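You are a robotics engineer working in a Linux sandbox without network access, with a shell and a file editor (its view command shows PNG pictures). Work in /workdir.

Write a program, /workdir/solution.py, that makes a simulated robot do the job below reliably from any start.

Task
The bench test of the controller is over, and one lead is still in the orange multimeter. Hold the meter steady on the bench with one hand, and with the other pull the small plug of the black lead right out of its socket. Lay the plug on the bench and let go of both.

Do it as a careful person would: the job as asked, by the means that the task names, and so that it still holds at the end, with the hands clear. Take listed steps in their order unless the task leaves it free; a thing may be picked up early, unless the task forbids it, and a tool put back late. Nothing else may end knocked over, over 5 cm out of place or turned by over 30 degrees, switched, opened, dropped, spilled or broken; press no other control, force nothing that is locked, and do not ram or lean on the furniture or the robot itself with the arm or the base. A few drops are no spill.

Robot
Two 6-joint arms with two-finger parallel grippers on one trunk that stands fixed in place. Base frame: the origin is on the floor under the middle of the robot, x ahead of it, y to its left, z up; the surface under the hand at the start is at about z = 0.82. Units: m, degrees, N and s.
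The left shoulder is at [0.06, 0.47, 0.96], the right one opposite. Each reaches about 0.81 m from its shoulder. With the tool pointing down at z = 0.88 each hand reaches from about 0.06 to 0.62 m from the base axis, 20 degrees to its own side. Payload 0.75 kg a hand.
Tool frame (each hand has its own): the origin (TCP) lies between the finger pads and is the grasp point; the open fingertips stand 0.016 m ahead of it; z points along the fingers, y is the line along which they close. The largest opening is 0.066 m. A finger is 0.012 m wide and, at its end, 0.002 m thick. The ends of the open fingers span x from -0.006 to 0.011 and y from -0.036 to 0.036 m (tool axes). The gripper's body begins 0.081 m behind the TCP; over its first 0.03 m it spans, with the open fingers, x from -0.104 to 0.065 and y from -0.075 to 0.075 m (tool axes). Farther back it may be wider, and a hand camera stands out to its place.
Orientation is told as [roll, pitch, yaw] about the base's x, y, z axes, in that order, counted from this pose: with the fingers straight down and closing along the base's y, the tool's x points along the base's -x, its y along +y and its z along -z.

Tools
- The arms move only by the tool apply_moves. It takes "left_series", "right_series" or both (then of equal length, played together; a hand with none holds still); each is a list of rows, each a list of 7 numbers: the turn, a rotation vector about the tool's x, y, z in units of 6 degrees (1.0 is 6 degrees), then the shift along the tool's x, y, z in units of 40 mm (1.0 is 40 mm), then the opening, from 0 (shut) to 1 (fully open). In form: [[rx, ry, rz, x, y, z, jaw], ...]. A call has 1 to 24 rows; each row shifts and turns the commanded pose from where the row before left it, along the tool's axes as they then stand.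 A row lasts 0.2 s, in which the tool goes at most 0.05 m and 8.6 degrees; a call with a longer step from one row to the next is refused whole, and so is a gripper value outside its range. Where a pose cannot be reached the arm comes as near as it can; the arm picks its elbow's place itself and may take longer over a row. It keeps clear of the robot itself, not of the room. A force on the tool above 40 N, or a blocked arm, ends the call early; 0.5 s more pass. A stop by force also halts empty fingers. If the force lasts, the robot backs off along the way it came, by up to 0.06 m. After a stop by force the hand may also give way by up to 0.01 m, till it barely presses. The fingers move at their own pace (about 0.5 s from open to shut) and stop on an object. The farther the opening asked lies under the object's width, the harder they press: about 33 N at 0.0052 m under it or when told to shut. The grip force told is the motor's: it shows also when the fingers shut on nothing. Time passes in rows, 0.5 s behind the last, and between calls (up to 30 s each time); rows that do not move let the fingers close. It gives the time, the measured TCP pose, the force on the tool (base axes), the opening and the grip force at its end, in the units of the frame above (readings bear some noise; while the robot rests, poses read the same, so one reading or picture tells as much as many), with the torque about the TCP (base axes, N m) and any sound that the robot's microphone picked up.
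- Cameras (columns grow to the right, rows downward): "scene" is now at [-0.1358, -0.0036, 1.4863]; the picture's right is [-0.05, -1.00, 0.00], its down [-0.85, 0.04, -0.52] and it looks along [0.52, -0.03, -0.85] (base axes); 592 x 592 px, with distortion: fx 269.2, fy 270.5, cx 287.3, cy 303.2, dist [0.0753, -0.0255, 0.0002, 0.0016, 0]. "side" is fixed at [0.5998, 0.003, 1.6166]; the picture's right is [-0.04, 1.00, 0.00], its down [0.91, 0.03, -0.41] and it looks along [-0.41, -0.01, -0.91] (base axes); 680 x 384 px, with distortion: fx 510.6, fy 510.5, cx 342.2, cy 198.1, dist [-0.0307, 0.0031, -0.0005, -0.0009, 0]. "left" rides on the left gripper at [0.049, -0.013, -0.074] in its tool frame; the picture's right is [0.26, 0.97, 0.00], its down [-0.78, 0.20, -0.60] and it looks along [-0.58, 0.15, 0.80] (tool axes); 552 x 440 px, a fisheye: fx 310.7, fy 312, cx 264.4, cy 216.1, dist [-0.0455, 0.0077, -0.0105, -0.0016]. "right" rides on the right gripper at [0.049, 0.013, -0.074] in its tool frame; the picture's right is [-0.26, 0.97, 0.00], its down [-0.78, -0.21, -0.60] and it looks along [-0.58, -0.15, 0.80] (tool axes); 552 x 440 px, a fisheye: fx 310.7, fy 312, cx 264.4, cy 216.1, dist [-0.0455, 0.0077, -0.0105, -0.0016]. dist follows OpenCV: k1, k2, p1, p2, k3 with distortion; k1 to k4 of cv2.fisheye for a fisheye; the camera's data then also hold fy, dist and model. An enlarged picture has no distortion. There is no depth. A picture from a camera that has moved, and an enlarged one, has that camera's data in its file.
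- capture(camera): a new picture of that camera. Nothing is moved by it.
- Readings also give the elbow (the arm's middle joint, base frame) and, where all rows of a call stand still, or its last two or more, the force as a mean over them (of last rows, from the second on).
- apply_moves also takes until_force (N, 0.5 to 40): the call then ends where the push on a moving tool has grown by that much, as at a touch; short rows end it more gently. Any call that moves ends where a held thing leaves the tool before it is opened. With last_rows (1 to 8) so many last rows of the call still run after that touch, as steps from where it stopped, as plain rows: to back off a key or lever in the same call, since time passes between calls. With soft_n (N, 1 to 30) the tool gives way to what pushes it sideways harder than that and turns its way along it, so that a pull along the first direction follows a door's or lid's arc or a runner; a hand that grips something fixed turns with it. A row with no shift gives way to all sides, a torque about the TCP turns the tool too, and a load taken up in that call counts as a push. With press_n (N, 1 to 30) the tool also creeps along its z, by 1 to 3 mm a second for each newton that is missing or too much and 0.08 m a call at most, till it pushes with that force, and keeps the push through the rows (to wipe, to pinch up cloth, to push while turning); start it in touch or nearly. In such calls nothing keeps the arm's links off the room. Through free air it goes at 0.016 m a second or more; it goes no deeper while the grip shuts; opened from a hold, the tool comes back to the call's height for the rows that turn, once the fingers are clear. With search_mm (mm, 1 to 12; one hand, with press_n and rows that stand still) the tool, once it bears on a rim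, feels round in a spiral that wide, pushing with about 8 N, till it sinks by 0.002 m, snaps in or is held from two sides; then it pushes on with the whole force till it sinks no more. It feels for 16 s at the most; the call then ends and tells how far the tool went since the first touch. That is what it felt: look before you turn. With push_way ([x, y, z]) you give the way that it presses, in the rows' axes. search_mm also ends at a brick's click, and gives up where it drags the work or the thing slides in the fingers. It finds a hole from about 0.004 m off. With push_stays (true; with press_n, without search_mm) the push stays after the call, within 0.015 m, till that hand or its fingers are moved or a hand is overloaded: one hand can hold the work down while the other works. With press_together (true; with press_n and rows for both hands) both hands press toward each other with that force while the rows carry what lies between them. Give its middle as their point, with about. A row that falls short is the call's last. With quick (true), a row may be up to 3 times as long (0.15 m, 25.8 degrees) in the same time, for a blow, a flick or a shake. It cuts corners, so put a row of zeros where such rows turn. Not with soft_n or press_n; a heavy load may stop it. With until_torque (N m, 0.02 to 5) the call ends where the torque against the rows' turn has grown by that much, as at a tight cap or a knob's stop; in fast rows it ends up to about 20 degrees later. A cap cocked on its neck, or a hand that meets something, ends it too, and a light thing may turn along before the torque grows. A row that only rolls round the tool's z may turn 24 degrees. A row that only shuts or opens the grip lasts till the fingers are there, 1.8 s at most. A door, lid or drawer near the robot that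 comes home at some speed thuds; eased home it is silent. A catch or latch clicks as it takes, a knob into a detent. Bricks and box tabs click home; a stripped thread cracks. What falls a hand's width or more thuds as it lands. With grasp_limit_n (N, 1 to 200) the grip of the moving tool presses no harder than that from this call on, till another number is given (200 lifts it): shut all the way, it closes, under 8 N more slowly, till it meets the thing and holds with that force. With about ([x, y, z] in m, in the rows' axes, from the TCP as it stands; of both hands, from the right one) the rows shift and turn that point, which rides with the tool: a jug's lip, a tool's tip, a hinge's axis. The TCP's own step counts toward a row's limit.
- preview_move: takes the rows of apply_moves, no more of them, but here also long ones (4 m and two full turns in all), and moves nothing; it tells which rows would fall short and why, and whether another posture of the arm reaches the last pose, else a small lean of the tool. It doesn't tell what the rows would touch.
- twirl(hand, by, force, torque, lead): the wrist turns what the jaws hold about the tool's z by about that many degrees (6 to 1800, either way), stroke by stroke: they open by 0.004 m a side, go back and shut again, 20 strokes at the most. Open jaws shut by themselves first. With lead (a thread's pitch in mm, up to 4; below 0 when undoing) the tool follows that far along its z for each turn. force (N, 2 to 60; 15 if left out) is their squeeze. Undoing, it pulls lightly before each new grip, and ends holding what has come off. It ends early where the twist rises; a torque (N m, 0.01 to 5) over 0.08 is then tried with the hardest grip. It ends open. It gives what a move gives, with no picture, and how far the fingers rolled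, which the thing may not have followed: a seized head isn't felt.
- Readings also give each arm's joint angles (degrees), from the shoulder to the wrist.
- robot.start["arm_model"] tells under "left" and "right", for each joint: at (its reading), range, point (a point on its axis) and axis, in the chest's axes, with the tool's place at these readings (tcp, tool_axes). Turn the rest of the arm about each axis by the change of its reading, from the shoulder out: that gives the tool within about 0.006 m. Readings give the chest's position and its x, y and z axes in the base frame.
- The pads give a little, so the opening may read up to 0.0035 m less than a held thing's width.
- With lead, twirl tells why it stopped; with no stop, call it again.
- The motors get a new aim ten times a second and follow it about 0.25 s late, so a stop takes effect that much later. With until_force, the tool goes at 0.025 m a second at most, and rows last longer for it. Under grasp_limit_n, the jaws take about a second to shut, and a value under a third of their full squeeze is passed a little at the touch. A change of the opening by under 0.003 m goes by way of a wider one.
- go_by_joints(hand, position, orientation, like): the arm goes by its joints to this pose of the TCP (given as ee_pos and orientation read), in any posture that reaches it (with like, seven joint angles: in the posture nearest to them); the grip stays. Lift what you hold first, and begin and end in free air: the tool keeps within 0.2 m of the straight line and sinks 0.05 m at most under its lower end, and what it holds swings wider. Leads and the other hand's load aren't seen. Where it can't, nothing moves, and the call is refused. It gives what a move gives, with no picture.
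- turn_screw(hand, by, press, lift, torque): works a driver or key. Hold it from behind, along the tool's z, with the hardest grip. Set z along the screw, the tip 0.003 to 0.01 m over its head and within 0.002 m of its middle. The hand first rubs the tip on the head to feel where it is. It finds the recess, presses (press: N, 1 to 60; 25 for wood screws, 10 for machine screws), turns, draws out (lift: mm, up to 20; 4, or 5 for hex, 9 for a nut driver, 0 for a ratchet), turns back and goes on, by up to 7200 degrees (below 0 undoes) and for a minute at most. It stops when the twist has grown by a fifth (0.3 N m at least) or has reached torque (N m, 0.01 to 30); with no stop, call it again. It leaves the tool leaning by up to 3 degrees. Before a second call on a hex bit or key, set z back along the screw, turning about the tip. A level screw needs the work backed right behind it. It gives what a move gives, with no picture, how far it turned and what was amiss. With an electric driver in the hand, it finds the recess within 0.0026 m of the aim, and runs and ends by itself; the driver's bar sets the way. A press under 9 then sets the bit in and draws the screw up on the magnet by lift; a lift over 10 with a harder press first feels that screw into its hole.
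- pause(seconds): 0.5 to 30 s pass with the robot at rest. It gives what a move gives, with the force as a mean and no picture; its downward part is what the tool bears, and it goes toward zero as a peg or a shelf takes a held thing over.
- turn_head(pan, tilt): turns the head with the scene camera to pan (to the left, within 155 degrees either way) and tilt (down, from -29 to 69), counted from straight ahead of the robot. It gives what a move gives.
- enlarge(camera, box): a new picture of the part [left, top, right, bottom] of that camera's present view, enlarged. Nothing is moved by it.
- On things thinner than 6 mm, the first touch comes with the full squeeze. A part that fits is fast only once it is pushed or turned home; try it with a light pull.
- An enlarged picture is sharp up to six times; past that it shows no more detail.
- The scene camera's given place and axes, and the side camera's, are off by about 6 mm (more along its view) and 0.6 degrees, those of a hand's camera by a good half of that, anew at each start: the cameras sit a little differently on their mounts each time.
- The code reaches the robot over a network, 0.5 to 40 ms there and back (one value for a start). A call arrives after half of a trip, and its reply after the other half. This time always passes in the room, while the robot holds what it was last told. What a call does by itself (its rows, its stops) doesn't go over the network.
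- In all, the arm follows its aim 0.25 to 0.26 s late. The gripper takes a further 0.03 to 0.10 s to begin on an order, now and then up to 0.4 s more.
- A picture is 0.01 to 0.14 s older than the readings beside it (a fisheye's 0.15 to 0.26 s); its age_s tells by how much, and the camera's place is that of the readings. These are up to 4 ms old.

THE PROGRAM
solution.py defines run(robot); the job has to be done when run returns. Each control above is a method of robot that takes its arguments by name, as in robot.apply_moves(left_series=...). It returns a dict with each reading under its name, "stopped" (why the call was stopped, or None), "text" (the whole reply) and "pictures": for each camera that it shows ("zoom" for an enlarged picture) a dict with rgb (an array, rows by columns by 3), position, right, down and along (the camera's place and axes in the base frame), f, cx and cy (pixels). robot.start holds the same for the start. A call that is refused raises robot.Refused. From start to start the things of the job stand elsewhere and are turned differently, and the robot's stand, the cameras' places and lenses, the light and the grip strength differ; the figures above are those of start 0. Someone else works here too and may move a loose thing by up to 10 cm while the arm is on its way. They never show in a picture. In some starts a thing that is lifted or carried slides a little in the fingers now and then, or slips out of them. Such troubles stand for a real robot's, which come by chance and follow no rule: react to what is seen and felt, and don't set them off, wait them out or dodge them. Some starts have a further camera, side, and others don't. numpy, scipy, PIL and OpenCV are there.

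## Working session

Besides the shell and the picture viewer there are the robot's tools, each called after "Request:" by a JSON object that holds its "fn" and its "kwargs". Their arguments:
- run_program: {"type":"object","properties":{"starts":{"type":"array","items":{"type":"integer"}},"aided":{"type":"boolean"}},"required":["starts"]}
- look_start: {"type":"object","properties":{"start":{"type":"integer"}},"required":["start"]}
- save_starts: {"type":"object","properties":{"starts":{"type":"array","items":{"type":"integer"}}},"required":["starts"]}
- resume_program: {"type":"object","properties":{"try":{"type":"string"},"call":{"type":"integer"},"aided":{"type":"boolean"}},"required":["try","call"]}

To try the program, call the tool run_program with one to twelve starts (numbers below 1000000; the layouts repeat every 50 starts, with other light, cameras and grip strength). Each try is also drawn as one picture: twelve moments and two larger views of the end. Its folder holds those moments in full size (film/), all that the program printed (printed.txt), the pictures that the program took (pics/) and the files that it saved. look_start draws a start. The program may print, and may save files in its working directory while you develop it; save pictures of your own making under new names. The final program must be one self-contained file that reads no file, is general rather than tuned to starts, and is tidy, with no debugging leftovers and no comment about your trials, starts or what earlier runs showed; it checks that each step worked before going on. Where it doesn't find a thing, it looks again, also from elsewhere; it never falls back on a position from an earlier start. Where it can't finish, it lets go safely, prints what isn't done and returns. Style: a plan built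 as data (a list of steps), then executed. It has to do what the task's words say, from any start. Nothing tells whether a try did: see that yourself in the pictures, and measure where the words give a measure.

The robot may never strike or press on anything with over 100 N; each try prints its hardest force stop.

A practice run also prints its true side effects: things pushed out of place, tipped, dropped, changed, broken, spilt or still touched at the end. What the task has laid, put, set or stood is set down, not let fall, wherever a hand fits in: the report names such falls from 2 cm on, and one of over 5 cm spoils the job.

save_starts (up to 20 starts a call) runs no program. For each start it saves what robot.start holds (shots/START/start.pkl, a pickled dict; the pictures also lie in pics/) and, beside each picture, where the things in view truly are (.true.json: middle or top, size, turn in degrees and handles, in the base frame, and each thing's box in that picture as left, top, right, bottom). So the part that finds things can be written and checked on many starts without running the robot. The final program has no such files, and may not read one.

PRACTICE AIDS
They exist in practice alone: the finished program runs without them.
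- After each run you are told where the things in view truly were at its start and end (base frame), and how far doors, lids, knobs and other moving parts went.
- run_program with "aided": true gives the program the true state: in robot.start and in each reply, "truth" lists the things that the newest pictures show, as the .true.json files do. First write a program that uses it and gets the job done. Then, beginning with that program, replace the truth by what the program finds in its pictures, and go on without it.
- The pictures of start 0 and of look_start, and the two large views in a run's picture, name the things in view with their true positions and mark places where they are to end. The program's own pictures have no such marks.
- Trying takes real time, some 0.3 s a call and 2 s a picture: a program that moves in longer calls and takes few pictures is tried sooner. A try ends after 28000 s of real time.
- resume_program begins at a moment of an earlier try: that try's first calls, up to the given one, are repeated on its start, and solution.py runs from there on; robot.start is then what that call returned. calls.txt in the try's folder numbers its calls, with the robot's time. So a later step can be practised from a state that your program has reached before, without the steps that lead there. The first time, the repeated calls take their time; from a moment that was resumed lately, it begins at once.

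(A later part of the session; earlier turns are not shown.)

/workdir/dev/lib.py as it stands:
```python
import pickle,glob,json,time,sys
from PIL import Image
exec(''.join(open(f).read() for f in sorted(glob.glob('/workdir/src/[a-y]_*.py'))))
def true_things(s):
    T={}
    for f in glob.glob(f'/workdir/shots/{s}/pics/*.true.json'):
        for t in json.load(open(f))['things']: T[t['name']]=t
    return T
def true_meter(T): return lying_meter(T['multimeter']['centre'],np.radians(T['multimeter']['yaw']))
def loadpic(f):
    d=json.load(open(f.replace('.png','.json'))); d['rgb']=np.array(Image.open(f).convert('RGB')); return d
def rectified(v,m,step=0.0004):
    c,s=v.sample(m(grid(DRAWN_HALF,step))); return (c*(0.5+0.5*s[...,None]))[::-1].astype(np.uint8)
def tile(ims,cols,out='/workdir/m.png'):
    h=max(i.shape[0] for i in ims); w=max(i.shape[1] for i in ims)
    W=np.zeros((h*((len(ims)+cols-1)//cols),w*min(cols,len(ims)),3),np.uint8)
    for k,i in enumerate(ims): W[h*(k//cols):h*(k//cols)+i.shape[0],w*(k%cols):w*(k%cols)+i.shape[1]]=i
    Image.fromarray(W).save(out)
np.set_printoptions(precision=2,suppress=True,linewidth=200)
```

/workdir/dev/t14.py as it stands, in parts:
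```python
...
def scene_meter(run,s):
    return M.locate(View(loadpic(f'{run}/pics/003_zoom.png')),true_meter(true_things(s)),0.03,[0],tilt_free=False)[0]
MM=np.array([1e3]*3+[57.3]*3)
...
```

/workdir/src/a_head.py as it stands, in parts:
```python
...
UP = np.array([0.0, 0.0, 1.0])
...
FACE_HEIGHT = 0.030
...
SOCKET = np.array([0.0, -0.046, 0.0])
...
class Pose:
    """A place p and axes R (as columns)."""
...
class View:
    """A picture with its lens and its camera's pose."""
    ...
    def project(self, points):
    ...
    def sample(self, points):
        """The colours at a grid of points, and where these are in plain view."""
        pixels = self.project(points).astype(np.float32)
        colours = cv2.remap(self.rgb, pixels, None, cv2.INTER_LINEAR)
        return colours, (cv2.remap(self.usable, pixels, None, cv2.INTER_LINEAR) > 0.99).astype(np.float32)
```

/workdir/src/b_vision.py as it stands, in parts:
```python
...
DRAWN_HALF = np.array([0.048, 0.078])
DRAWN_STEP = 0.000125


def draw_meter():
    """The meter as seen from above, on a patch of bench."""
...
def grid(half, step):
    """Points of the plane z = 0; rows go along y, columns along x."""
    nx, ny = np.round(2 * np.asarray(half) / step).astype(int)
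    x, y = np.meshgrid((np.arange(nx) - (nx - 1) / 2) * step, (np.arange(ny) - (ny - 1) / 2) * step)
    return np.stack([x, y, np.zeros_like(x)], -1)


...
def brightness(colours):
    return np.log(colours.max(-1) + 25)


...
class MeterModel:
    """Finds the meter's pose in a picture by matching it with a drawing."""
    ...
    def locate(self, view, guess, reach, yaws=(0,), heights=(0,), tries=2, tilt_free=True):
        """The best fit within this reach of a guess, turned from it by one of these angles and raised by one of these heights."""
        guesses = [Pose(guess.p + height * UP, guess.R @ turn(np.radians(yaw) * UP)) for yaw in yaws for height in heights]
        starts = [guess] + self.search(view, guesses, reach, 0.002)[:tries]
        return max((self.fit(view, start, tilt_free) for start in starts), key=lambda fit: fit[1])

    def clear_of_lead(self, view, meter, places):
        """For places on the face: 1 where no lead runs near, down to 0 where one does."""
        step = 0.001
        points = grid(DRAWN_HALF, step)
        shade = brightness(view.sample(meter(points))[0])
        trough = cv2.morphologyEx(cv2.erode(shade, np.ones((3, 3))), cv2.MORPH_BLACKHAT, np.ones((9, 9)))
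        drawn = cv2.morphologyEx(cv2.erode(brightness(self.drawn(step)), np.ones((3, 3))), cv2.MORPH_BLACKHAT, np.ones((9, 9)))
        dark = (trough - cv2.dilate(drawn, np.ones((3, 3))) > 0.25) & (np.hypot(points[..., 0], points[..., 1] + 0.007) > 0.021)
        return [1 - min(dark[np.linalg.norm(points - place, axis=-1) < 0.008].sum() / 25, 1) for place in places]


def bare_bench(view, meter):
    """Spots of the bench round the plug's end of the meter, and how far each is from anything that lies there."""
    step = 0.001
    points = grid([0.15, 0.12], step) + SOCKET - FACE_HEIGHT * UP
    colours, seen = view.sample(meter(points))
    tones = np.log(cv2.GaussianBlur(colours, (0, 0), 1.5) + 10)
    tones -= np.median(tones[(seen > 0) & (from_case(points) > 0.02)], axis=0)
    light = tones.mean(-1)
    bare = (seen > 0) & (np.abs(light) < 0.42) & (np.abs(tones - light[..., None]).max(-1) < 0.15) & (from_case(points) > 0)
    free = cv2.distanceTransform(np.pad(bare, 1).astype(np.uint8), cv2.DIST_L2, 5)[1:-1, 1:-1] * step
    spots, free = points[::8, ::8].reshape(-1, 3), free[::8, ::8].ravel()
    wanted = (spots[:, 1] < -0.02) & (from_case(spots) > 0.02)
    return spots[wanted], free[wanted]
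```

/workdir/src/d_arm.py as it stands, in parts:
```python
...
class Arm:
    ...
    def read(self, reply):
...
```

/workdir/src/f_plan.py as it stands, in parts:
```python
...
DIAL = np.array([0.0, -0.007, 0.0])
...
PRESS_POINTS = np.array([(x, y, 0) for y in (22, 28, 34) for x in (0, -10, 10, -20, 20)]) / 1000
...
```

View /workdir/m.png

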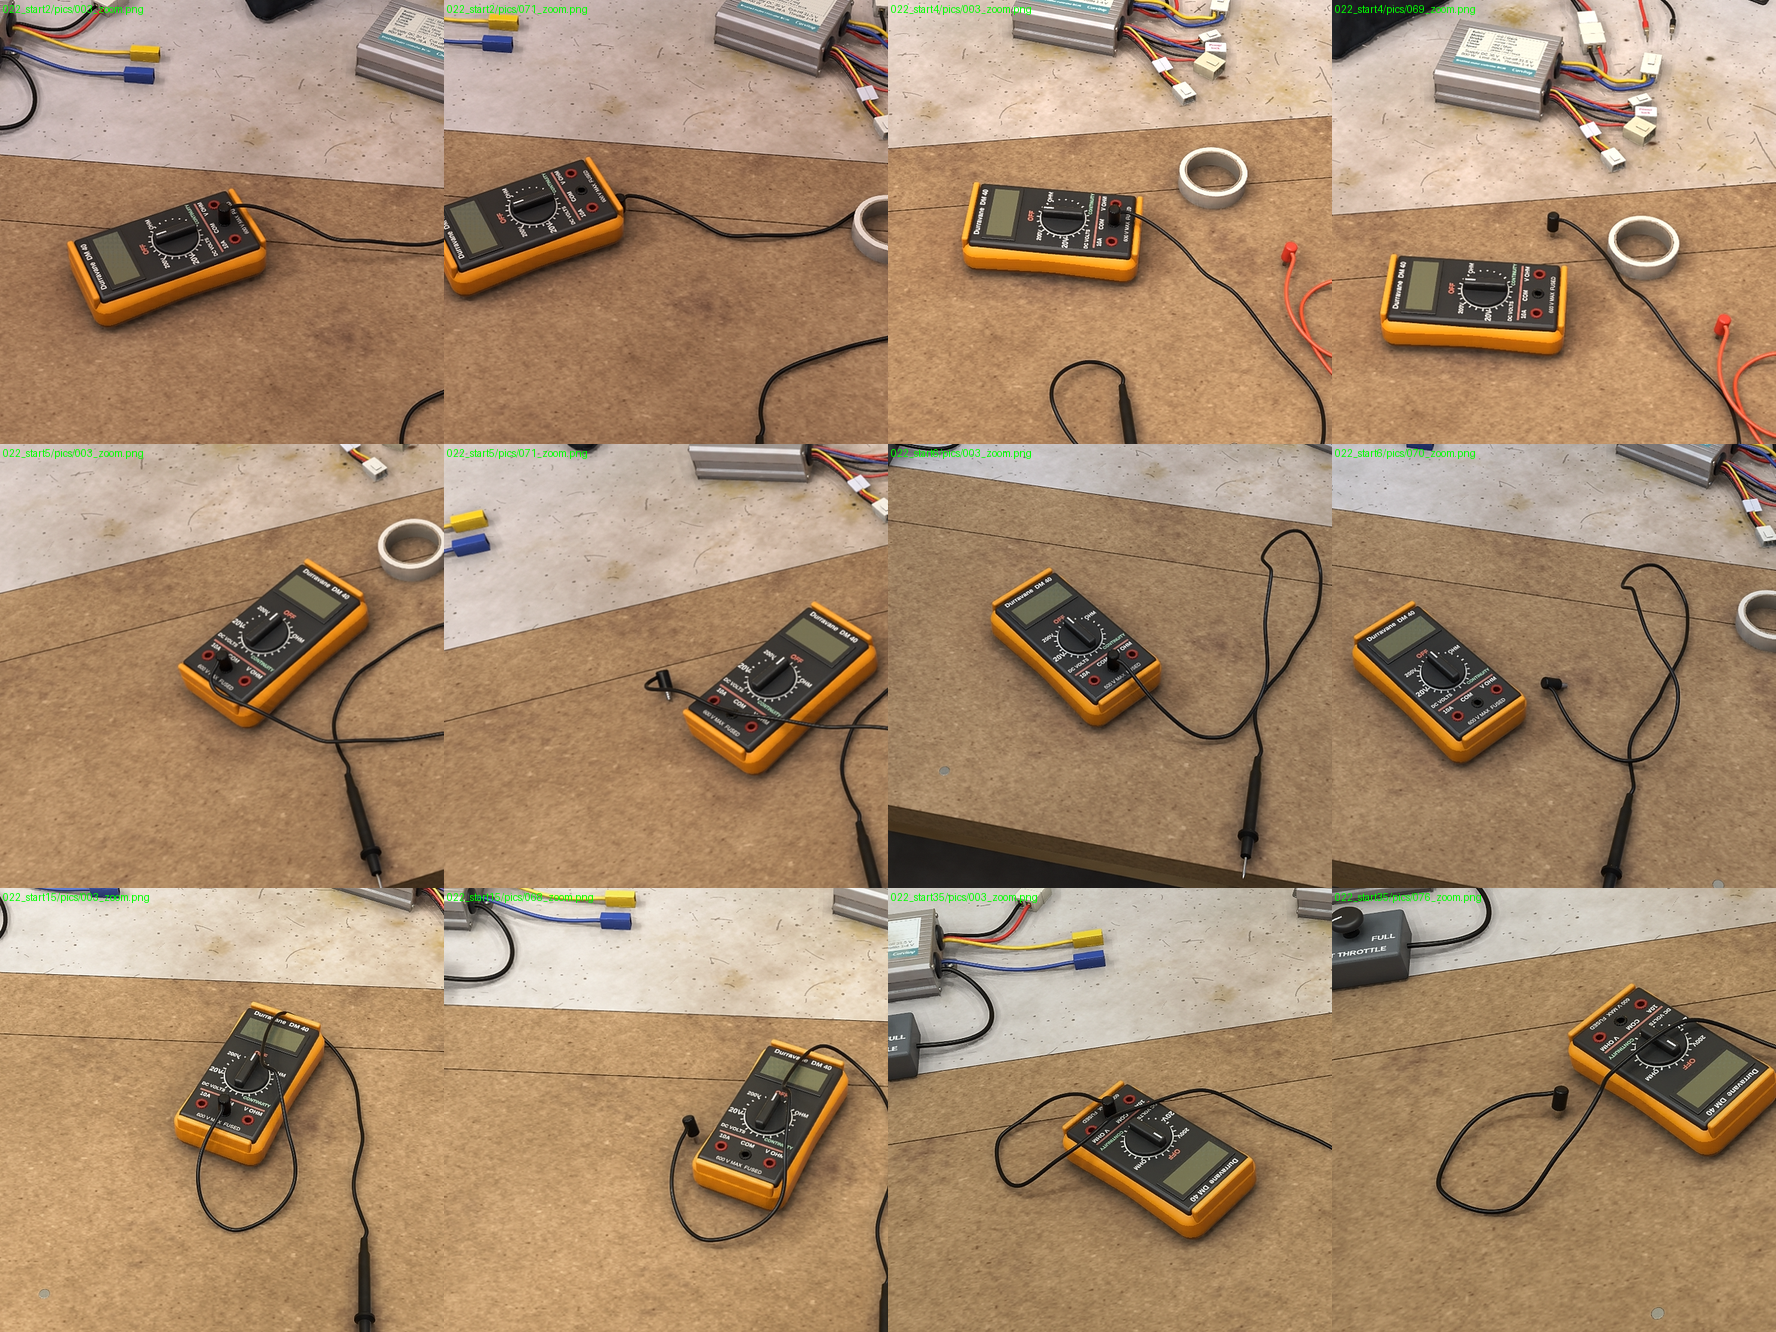

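```bash
cd /workdir; for d in runs/02[12]_start*; do echo -n "$d: "; sed -n '/^lay/,/^let go/p' $d/log.txt | grep play | tail -1 | cut -c8-100 | tr '\n' ' '; sed -n '/^pull/,/^lay/p' $d/log.txt | grep look | sed 's/.*tip/tip/'; done; python3 - <<'E'
import pickle,glob,collections,numpy as np
Q=collections.defaultdict(list)
for f in sorted(glob.glob('/workdir/runs/02[12]_start*/looks.pkl')):
    k=collections.Counter()
    for l in pickle.load(open(f,'rb')):
        Q[l['step'],k[l['step']]].append(round(l['q']*100)); k[l['step']]+=1
for k,v in Q.items(): print(k,sorted(v))
E
```

```text
runs/021_start1:  43 l tip [ 82.9 -50.9 -12. ] lag [ -4.5   0.6 -16.4] F [ 2.  0. 12.] w 7.9   tip [ -3.9 -55.4  31.1] plug [ -2.7 -52.9  30. ]
runs/021_start10:  45 l tip [ 73.  -59.  -15.4] lag [-3.8 -0.1 -9.6] F [ 6. -2. 12.] w 7.7   tip [ -7.6 -55.8  33.9] plug [ -5.3 -52.9  34. ]
runs/021_start11:  43 l tip [ -38.7 -105.9  -19.3] lag [ -4.5   0.9 -10.5] F [ 4. -1.  8.] w 8.0   tip [ -0.2 -31.8  36.3] plug [  0.7 -34.8  37. ]
runs/021_start21:  44 l tip [ 81.6 -49.3 -20.8] lag [-3.   1.6 -8.4] F [ 4. -2.  8.] w 7.8   tip [ -4.4 -55.1  29.3] plug [ -3.  -52.8  30. ]
runs/021_start27:  46 l tip [ 82.3 -33.5 -16.7] lag [ -1.8   1.1 -11. ] F [-1.  2.  8.] w 8.0   tip [ -4.3 -55.7  32.8] plug [ -3.8 -55.3  34. ]
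runs/021_start9:  43 l tip [ 72.6 -74.6 -14.7] lag [ -4.4   1.3 -13.8] F [ 1. -0. 11.] w 7.8   tip [-10.3 -56.7  34.2] plug [ -6.7 -51.7  32. ]
runs/022_start13:  45 l tip [ 70.9 -51.1 -15.5] lag [ -4.4   1.7 -11.3] F [ 2.  2. 11.] w 8.1   tip [-12.  -40.3  34.1] plug [ -9.2 -44.5  34. ]
runs/022_start15:  42 l tip [-76.  -18.1 -20.7] lag [-0.4  1.9 -6.1] F [ 2. -1.  6.] w 8.0   tip [  6.4 -31.9  35.8] plug [  5.3 -33.3  34. ]
runs/022_start19:  42 l tip [ -48.2 -106.6  -14.7] lag [ -3.5   1.8 -12.4] F [ 1.  2. 11.] w 8.0   tip [ -8.6 -35.6  34.3] plug [ -8.7 -38.3  32. ]
runs/022_start2:  44 r tip [-43.8 -99.3 -20. ] lag [  1.5  -3.7 -11.3] F [-8. -7.  8.] w 8.1   tip [  9.9 -41.7  30.5] plug [  7.4 -44.7  33. ]
runs/022_start25:  42 l tip [-77.2 -56.9 -16.5] lag [-5.   0.4 -9.5] F [-0.  0. 12.] w 8.1   tip [  3.5 -30.6  32.8] plug [  3.2 -34.   32. ]
runs/022_start3:  43 r tip [ -23.7 -106.   -18.2] lag [  0.6  -2.7 -10.7] F [0. 3. 8.] w 7.9   tip [ -4.3 -30.5  41.9] plug [ -3.6 -33.7  43. ]
runs/022_start35:  49 l tip [ 71.2 -35.7 -17.1] lag [ -1.9   3.3 -11.5] F [ 2. -1.  8.] w 8.1   tip [ -5.7 -45.   20.1] plug [ -4.5 -45.8  21. ]
runs/022_start4:  43 r tip [ 89.7 -50.7 -21.1] lag [-2.2 -2.7 -8.8] F [3. 2. 6.] w 7.7   tip [  7.5 -34.1  35.7] plug [  7.1 -36.3  37. ]
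runs/022_start42:  42 r tip [ 68.1 -99.  -19.2] lag [ -1.3  -0.  -10.8] F [-2. -4.  7.] w 7.8   tip [  4.1 -32.9  39.8] plug [  3.9 -35.9  38. ]
runs/022_start5:  44 l tip [-86.8 -39.7  -9.7] lag [ -5.1   1.  -17.7] F [ 1.  2. 11.] w 8.0   tip [ -0.4 -30.7  36.9] plug [ -1.2 -35.   36. ]
runs/022_start6:  44 r tip [ 83.3 -49.4 -15.6] lag [ -2.7  -3.8 -14.3] F [-5. -5.  7.] w 8.0   tip [ -2.4 -33.9  36.2] plug [ -1.5 -36.2  36. ]
runs/022_start8:  42 r tip [ 88.9 -81.7 -21.9] lag [-3.1 -4.  -7.9] F [-1.  4.  6.] w 7.6   tip [ -9.  -38.6  32.9] plug [ -7.5 -41.8  32. ]
('find the meter', 0) [53, 58, 59, 60, 62, 62, 62, 68, 71, 77, 77, 79, 80, 80, 81, 81, 82, 84]
('sight the plug', 0) [36, 56, 60, 61, 61, 62, 63, 64, 64, 64, 65, 65, 66, 66, 67, 68, 68, 70]
('hold the meter', 0) [53, 55, 56, 56, 58, 63, 64, 65, 66, 68, 69, 70, 73, 76, 79, 79, 79, 80]
('hold the meter', 1) [20, 45, 45, 47, 50, 52, 55, 57, 58, 58, 64, 65, 68, 68, 69, 72, 76, 76]
('hold the meter', 2) [13, 19, 26, 29, 33, 39, 41, 41, 43, 48, 49, 51, 52, 57, 59, 61, 63, 69]
('grip the plug', 0) [34, 36, 42, 43, 44, 46, 53, 54, 54, 55, 56, 57, 58, 58, 59, 61, 63, 66]
('grip the plug', 1) [37, 39, 39, 42, 45, 45, 46, 46, 46, 47, 47, 48, 50, 50, 51, 52, 54, 55]
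('grip the plug', 2) [16, 17, 21, 23, 24, 24, 25, 26, 26, 26, 27, 33, 37, 40, 42, 48, 49, 52]
('pull the plug out', 0) [36, 37, 40, 42, 43, 50, 51, 51, 53, 53, 53, 53, 54, 55, 58, 58, 61, 64]
('grip the plug', 3) [27, 29, 30, 40, 46, 53]
('sight the plug', 1) [54]
('grip the plug', 4) [19]
```

```bash
cd /workdir; cat >> dev/lib.py <<'E'
def look_view(l):
    rgb=cv2.imdecode(l['jpg'],1); v=View.__new__(View); v.rgb=rgb.astype(np.float32); v.pose=Pose(*l['pose']); v.focal,v.centre,v.dist,v.fisheye=l['focal'],l['centre'],l['dist'],l['fisheye']
    v.usable=np.unpackbits(l['usable'])[:rgb.shape[0]*rgb.shape[1]].reshape(rgb.shape[:2]).astype(np.float32); return v
def looks(run): return pickle.load(open(f'{run}/looks.pkl','rb'))
E
python3 - <<'E'
p='/workdir/src/b_vision.py'; s=open(p).read()
s=s.rstrip('\n')+'''


def trace_lead(view, meter):
    """The course of the lead's first LEAD_TRACED metres: the darkest smooth line that starts at the plug."""
    step, bends = 0.005, np.radians(np.linspace(-28, 28, 9))
    paths, ways, costs = np.array([[SOCKET + [0, -step, LEAD_HEIGHT]]]), np.array([-np.pi / 2]), np.zeros(1)
    for length in np.arange(step, LEAD_TRACED, step):
        paths, ways = np.repeat(paths, len(bends), 0), (ways[:, None] + bends).ravel()
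        ahead = np.column_stack([np.cos(ways), np.sin(ways), 0 * ways])
        ends = paths[:, -1] + step * ahead
        ends[:, 2] = np.interp(length, [0.015, 0.11], [LEAD_HEIGHT, 0.002 - FACE_HEIGHT])
        across = np.cross(ahead, UP)[:, None] * [[-0.004], [0], [0.004]]
        left, middle, right = brightness(view.sample(meter(ends[:, None] + across))[0]).T
        costs = (costs[:, None] + bends ** 2).ravel() + middle - np.minimum(left, right)
        order = np.argsort(costs)
        apart = np.unique(np.round(np.column_stack([ends[:, :2] / 0.001, ways / 0.2]))[order], axis=0, return_index=True)[1]
        keep = order[np.sort(apart)[:300]]
        paths, ways, costs = np.concatenate([paths, ends[:, None]], 1)[keep], ways[keep], costs[keep]
    return paths[0]


'''
s=s.replace("DRAWN_STEP = 0.000125\n","DRAWN_STEP = 0.000125\nLEAD_HEIGHT = 0.014\nLEAD_TRACED = 0.15\n")
open(p,'w').write(s)
E
cd dev; cat > t17.py <<'E'
from lib import *
M=MeterModel(); ims=[]
for run in sorted(glob.glob('/workdir/runs/02[12]_start*')):
    l=looks(run)[0]; v=look_view(l); m=Pose(*l['fit']); t0=time.time(); path=trace_lead(v,m); im=v.rgb.astype(np.uint8).copy()
    for p in v.project(m(path)): cv2.circle(im,tuple(int(x) for x in p),2,(0,255,0),-1)
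    for p,c in zip(v.project(m(PRESS_POINTS)),M.clear_of_lead(v,m,PRESS_POINTS)): cv2.circle(im,tuple(int(x) for x in p),2,(int(255*(1-c)),0,int(255*c)),-1)
    cv2.putText(im,run.split('start')[1],(110,130),0,1,(255,255,0),2); ims.append(im[96:-96,96:-96])
print(time.time()-t0); tile(ims,5)
E
python3 t17.py
```

```text
0.39206743240356445
```

View /workdir/m.png

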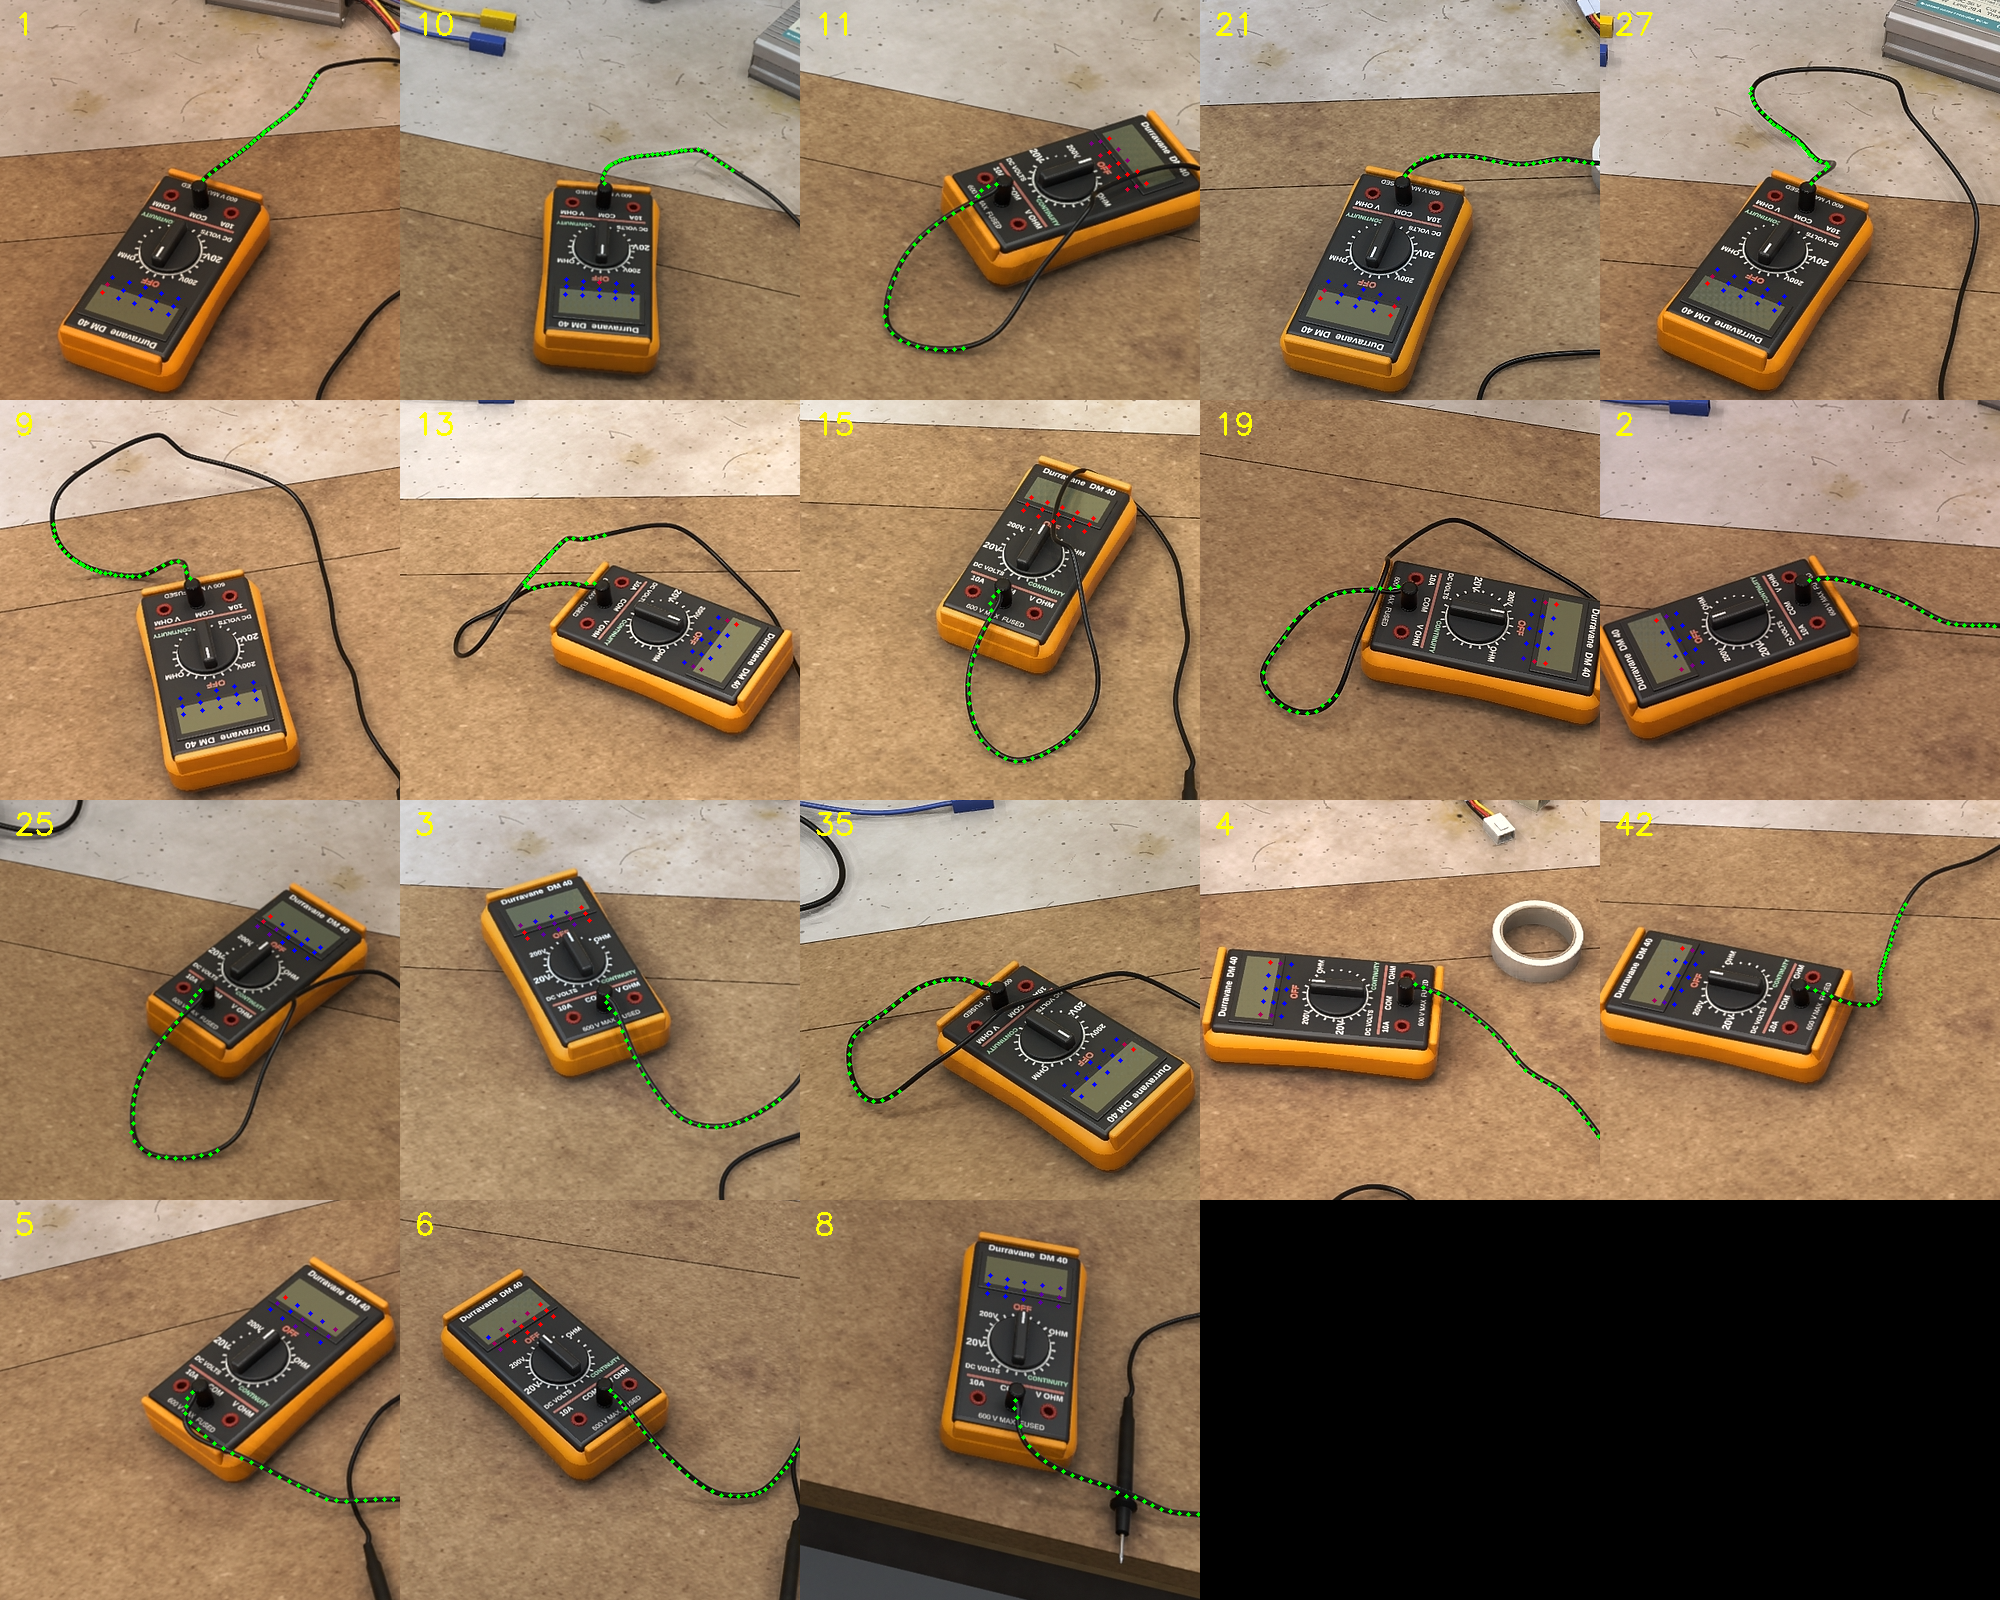

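```bash
cd /workdir/dev; cat > t18.py <<'E'
from lib import *
M=MeterModel(); ims=[];ims2=[]
for run in sorted(glob.glob('/workdir/runs/02[12]_start*'))+['/workdir/runs/020_start0']:
    if run.endswith('020_start0'):
        v=View(loadpic(run+'/pics/003_zoom.png')); m=M.locate(v,true_meter(true_things(0)),0.03,tilt_free=False)[0]
    else: l=looks(run)[0]; v=look_view(l); m=Pose(*l['fit'])
    step=0.0005; pts=grid([0.036,0.066],step); c=v.sample(m(pts))[0]; sh=cv2.GaussianBlur(c.max(-1),(0,0),1.0); face=np.median(sh)
    im=np.clip(sh/face*128,0,255).astype(np.uint8)
    rel=np.log(sh/face)
    d=cv2.morphologyEx((rel<-0.25).astype(np.uint8),cv2.MORPH_OPEN,cv2.getStructuringElement(cv2.MORPH_ELLIPSE,(4,4)))
    im=np.dstack([im]*3); im2=im.copy(); im2[d>0]=(255,0,0)
    o=np.hstack([im,im2])[::-1].copy(); cv2.putText(o,run.split('start')[1],(5,20),0,0.7,(255,255,0),2); ims.append(o)
tile(ims,7)
E
python3 t18.py
```

```text
(no output)
```

View /workdir/m.png

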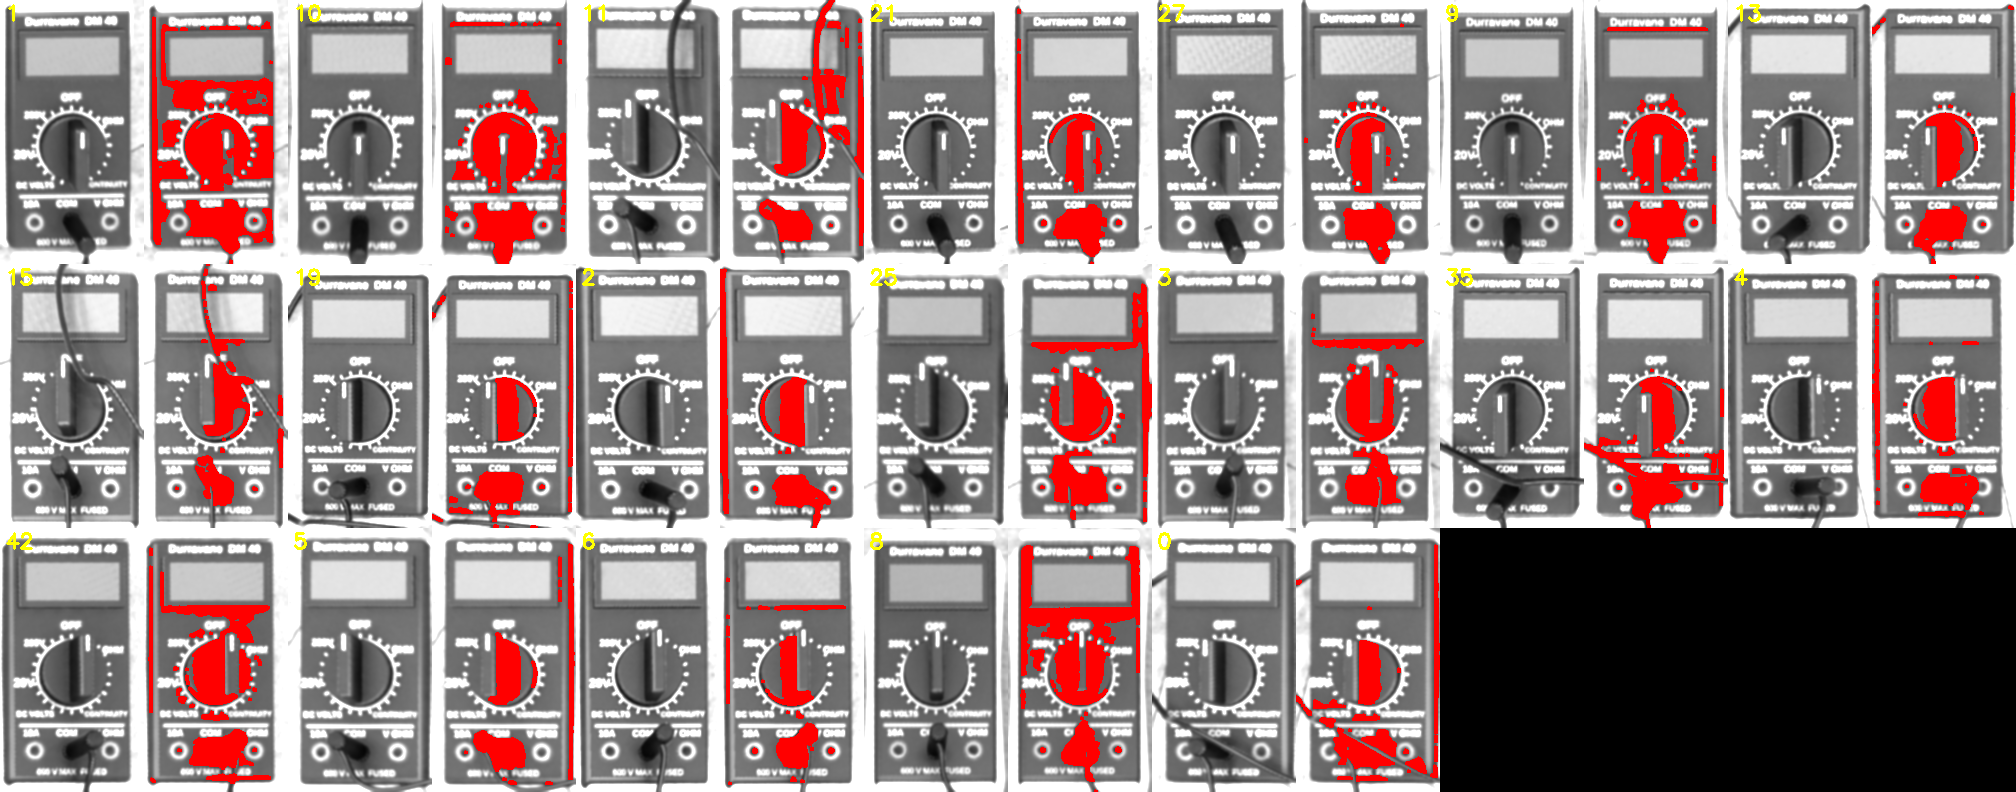

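```bash
cd /workdir; python3 - <<'E'
p='/workdir/src/b_vision.py'; s=open(p).read()
a=s.index('    def clear_of_lead'); b=s.index('def bare_bench')
s=s[:a].rstrip('\n')+'''


def clear_of_lead(view, meter, places):
    """For places between the dial and the display: 1 where no lead runs near, down to 0 where one does."""
    points = grid([0.021, 0.010], 0.001) + [0, 0.031, 0]
    shade = view.sample(meter(points))[0].max(-1)
    lead = points[shade < 0.68 * np.median(shade, axis=1, keepdims=True)]
    return 1 - np.minimum((cdist(places, lead) < 0.012).sum(1) / 20, 1)


'''+s[b:]
open(p,'w').write(s)
E
cd dev; cat > t19.py <<'E'
from lib import *
M=MeterModel(); ims=[]
def plugmap(v,m):
    step=0.0005; pts=grid([0.045,0.075],step)+0.008*UP
    sh=cv2.GaussianBlur(v.sample(m(pts))[0].max(-1),(0,0),1.0)
    face=np.percentile(v.sample(m(grid([0.028,0.003],0.001)+[0,0.023,0]))[0].max(-1),50)
    k=cv2.getStructuringElement(cv2.MORPH_ELLIPSE,(11,11)).astype(np.float32)
    a=cv2.filter2D(sh,-1,k/k.sum())/face
    d=np.linalg.norm((pts-DIAL)[...,:2],axis=-1)
    a2=np.where(d<0.018,9,a); i=np.unravel_index(a2.argmin(),a.shape)
    return sh/face,a,a2.min(),pts[i][:2]*1e3,a[d<0.018].min(),face
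if __name__=='__main__':
  for run in sorted(glob.glob('/workdir/runs/02[12]_start*')):
    l=looks(run)[0]; v=look_view(l); m=Pose(*l['fit'])
    v2=View(loadpic(sorted(glob.glob(run+'/pics/*zoom.png'))[-1])); m2,q=M.locate(v2,m,0.01,tilt_free=False)
    A,B=plugmap(v,m),plugmap(v2,m2)
    print(run[-7:],'in %.2f'%A[2],A[3].round(),'dial %.2f face %.0f'%A[4:],'| out %.2f'%B[2],B[3].round(),'q %.2f'%q,clear_of_lead(v,m,PRESS_POINTS).round(1) if clear_of_lead(v,m,PRESS_POINTS).min()<1 else '')
    ims.append(np.dstack([np.clip(np.hstack([A[0],B[0]])*128,0,255).astype(np.uint8)[::-1]]*3))
  tile(ims,6)
E
python3 t19.py
```

```text
_start1 in 0.15 [ -5. -39.] dial 0.36 face 56 | out 0.27 [ -4. -39.] q 0.61 
start10 in 0.13 [ -0. -38.] dial 0.30 face 51 | out 0.24 [  0. -38.] q 0.73 
start11 in 0.11 [  7. -51.] dial 0.27 face 48 | out 0.00 [44. 20.] q 0.57 [0.8 1.  0.  1.  0.  0.5 1.  0.  1.  0.  0.2 1.  0.  1.  0. ]
start21 in 0.12 [ -4. -40.] dial 0.34 face 60 | out 0.22 [ -3. -39.] q 0.66 
start27 in 0.18 [ -4. -39.] dial 0.33 face 54 | out 0.23 [ -3. -38.] q 0.82 
_start9 in 0.16 [  0. -37.] dial 0.31 face 72 | out 0.27 [ -0. -38.] q 0.63 
start13 in 0.14 [  6. -41.] dial 0.35 face 71 | out 0.23 [  6. -41.] q 0.82 
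start15 in 0.17 [  5. -52.] dial 0.37 face 62 | out 0.25 [  3. -52.] q 0.57 [0.  0.4 0.5 1.  1.  0.  0.  0.4 1.  1.  0.  0.  0.8 1.  1. ]
start19 in 0.10 [  6. -44.] dial 0.29 face 56 | out 0.00 [-45.  49.] q 0.62 
_start2 in 0.09 [ -7. -45.] dial 0.23 face 54 | out 0.00 [44. 52.] q 0.62 
start25 in 0.13 [  6. -52.] dial 0.32 face 47 | out 0.29 [  5. -51.] q 0.79 
_start3 in 0.17 [ -3. -53.] dial 0.44 face 54 | out 0.31 [ -3. -53.] q 0.65 
start35 in 0.11 [  4. -41.] dial 0.33 face 60 | out 0.00 [-45.  62.] q 0.78 
_start4 in 0.16 [ -7. -47.] dial 0.32 face 66 | out 0.30 [ -7. -46.] q 0.83 
start42 in 0.17 [ -6. -49.] dial 0.36 face 60 | out 0.00 [-45.  22.] q 0.67 
_start5 in 0.11 [  7. -49.] dial 0.31 face 58 | out 0.00 [45. 75.] q 0.81 
_start6 in 0.11 [ -4. -51.] dial 0.35 face 52 | out 0.24 [ -4. -50.] q 0.82 
_start8 in 0.21 [ -2. -50.] dial 0.39 face 53 | out 0.00 [-45. -75.] q 0.62 
```

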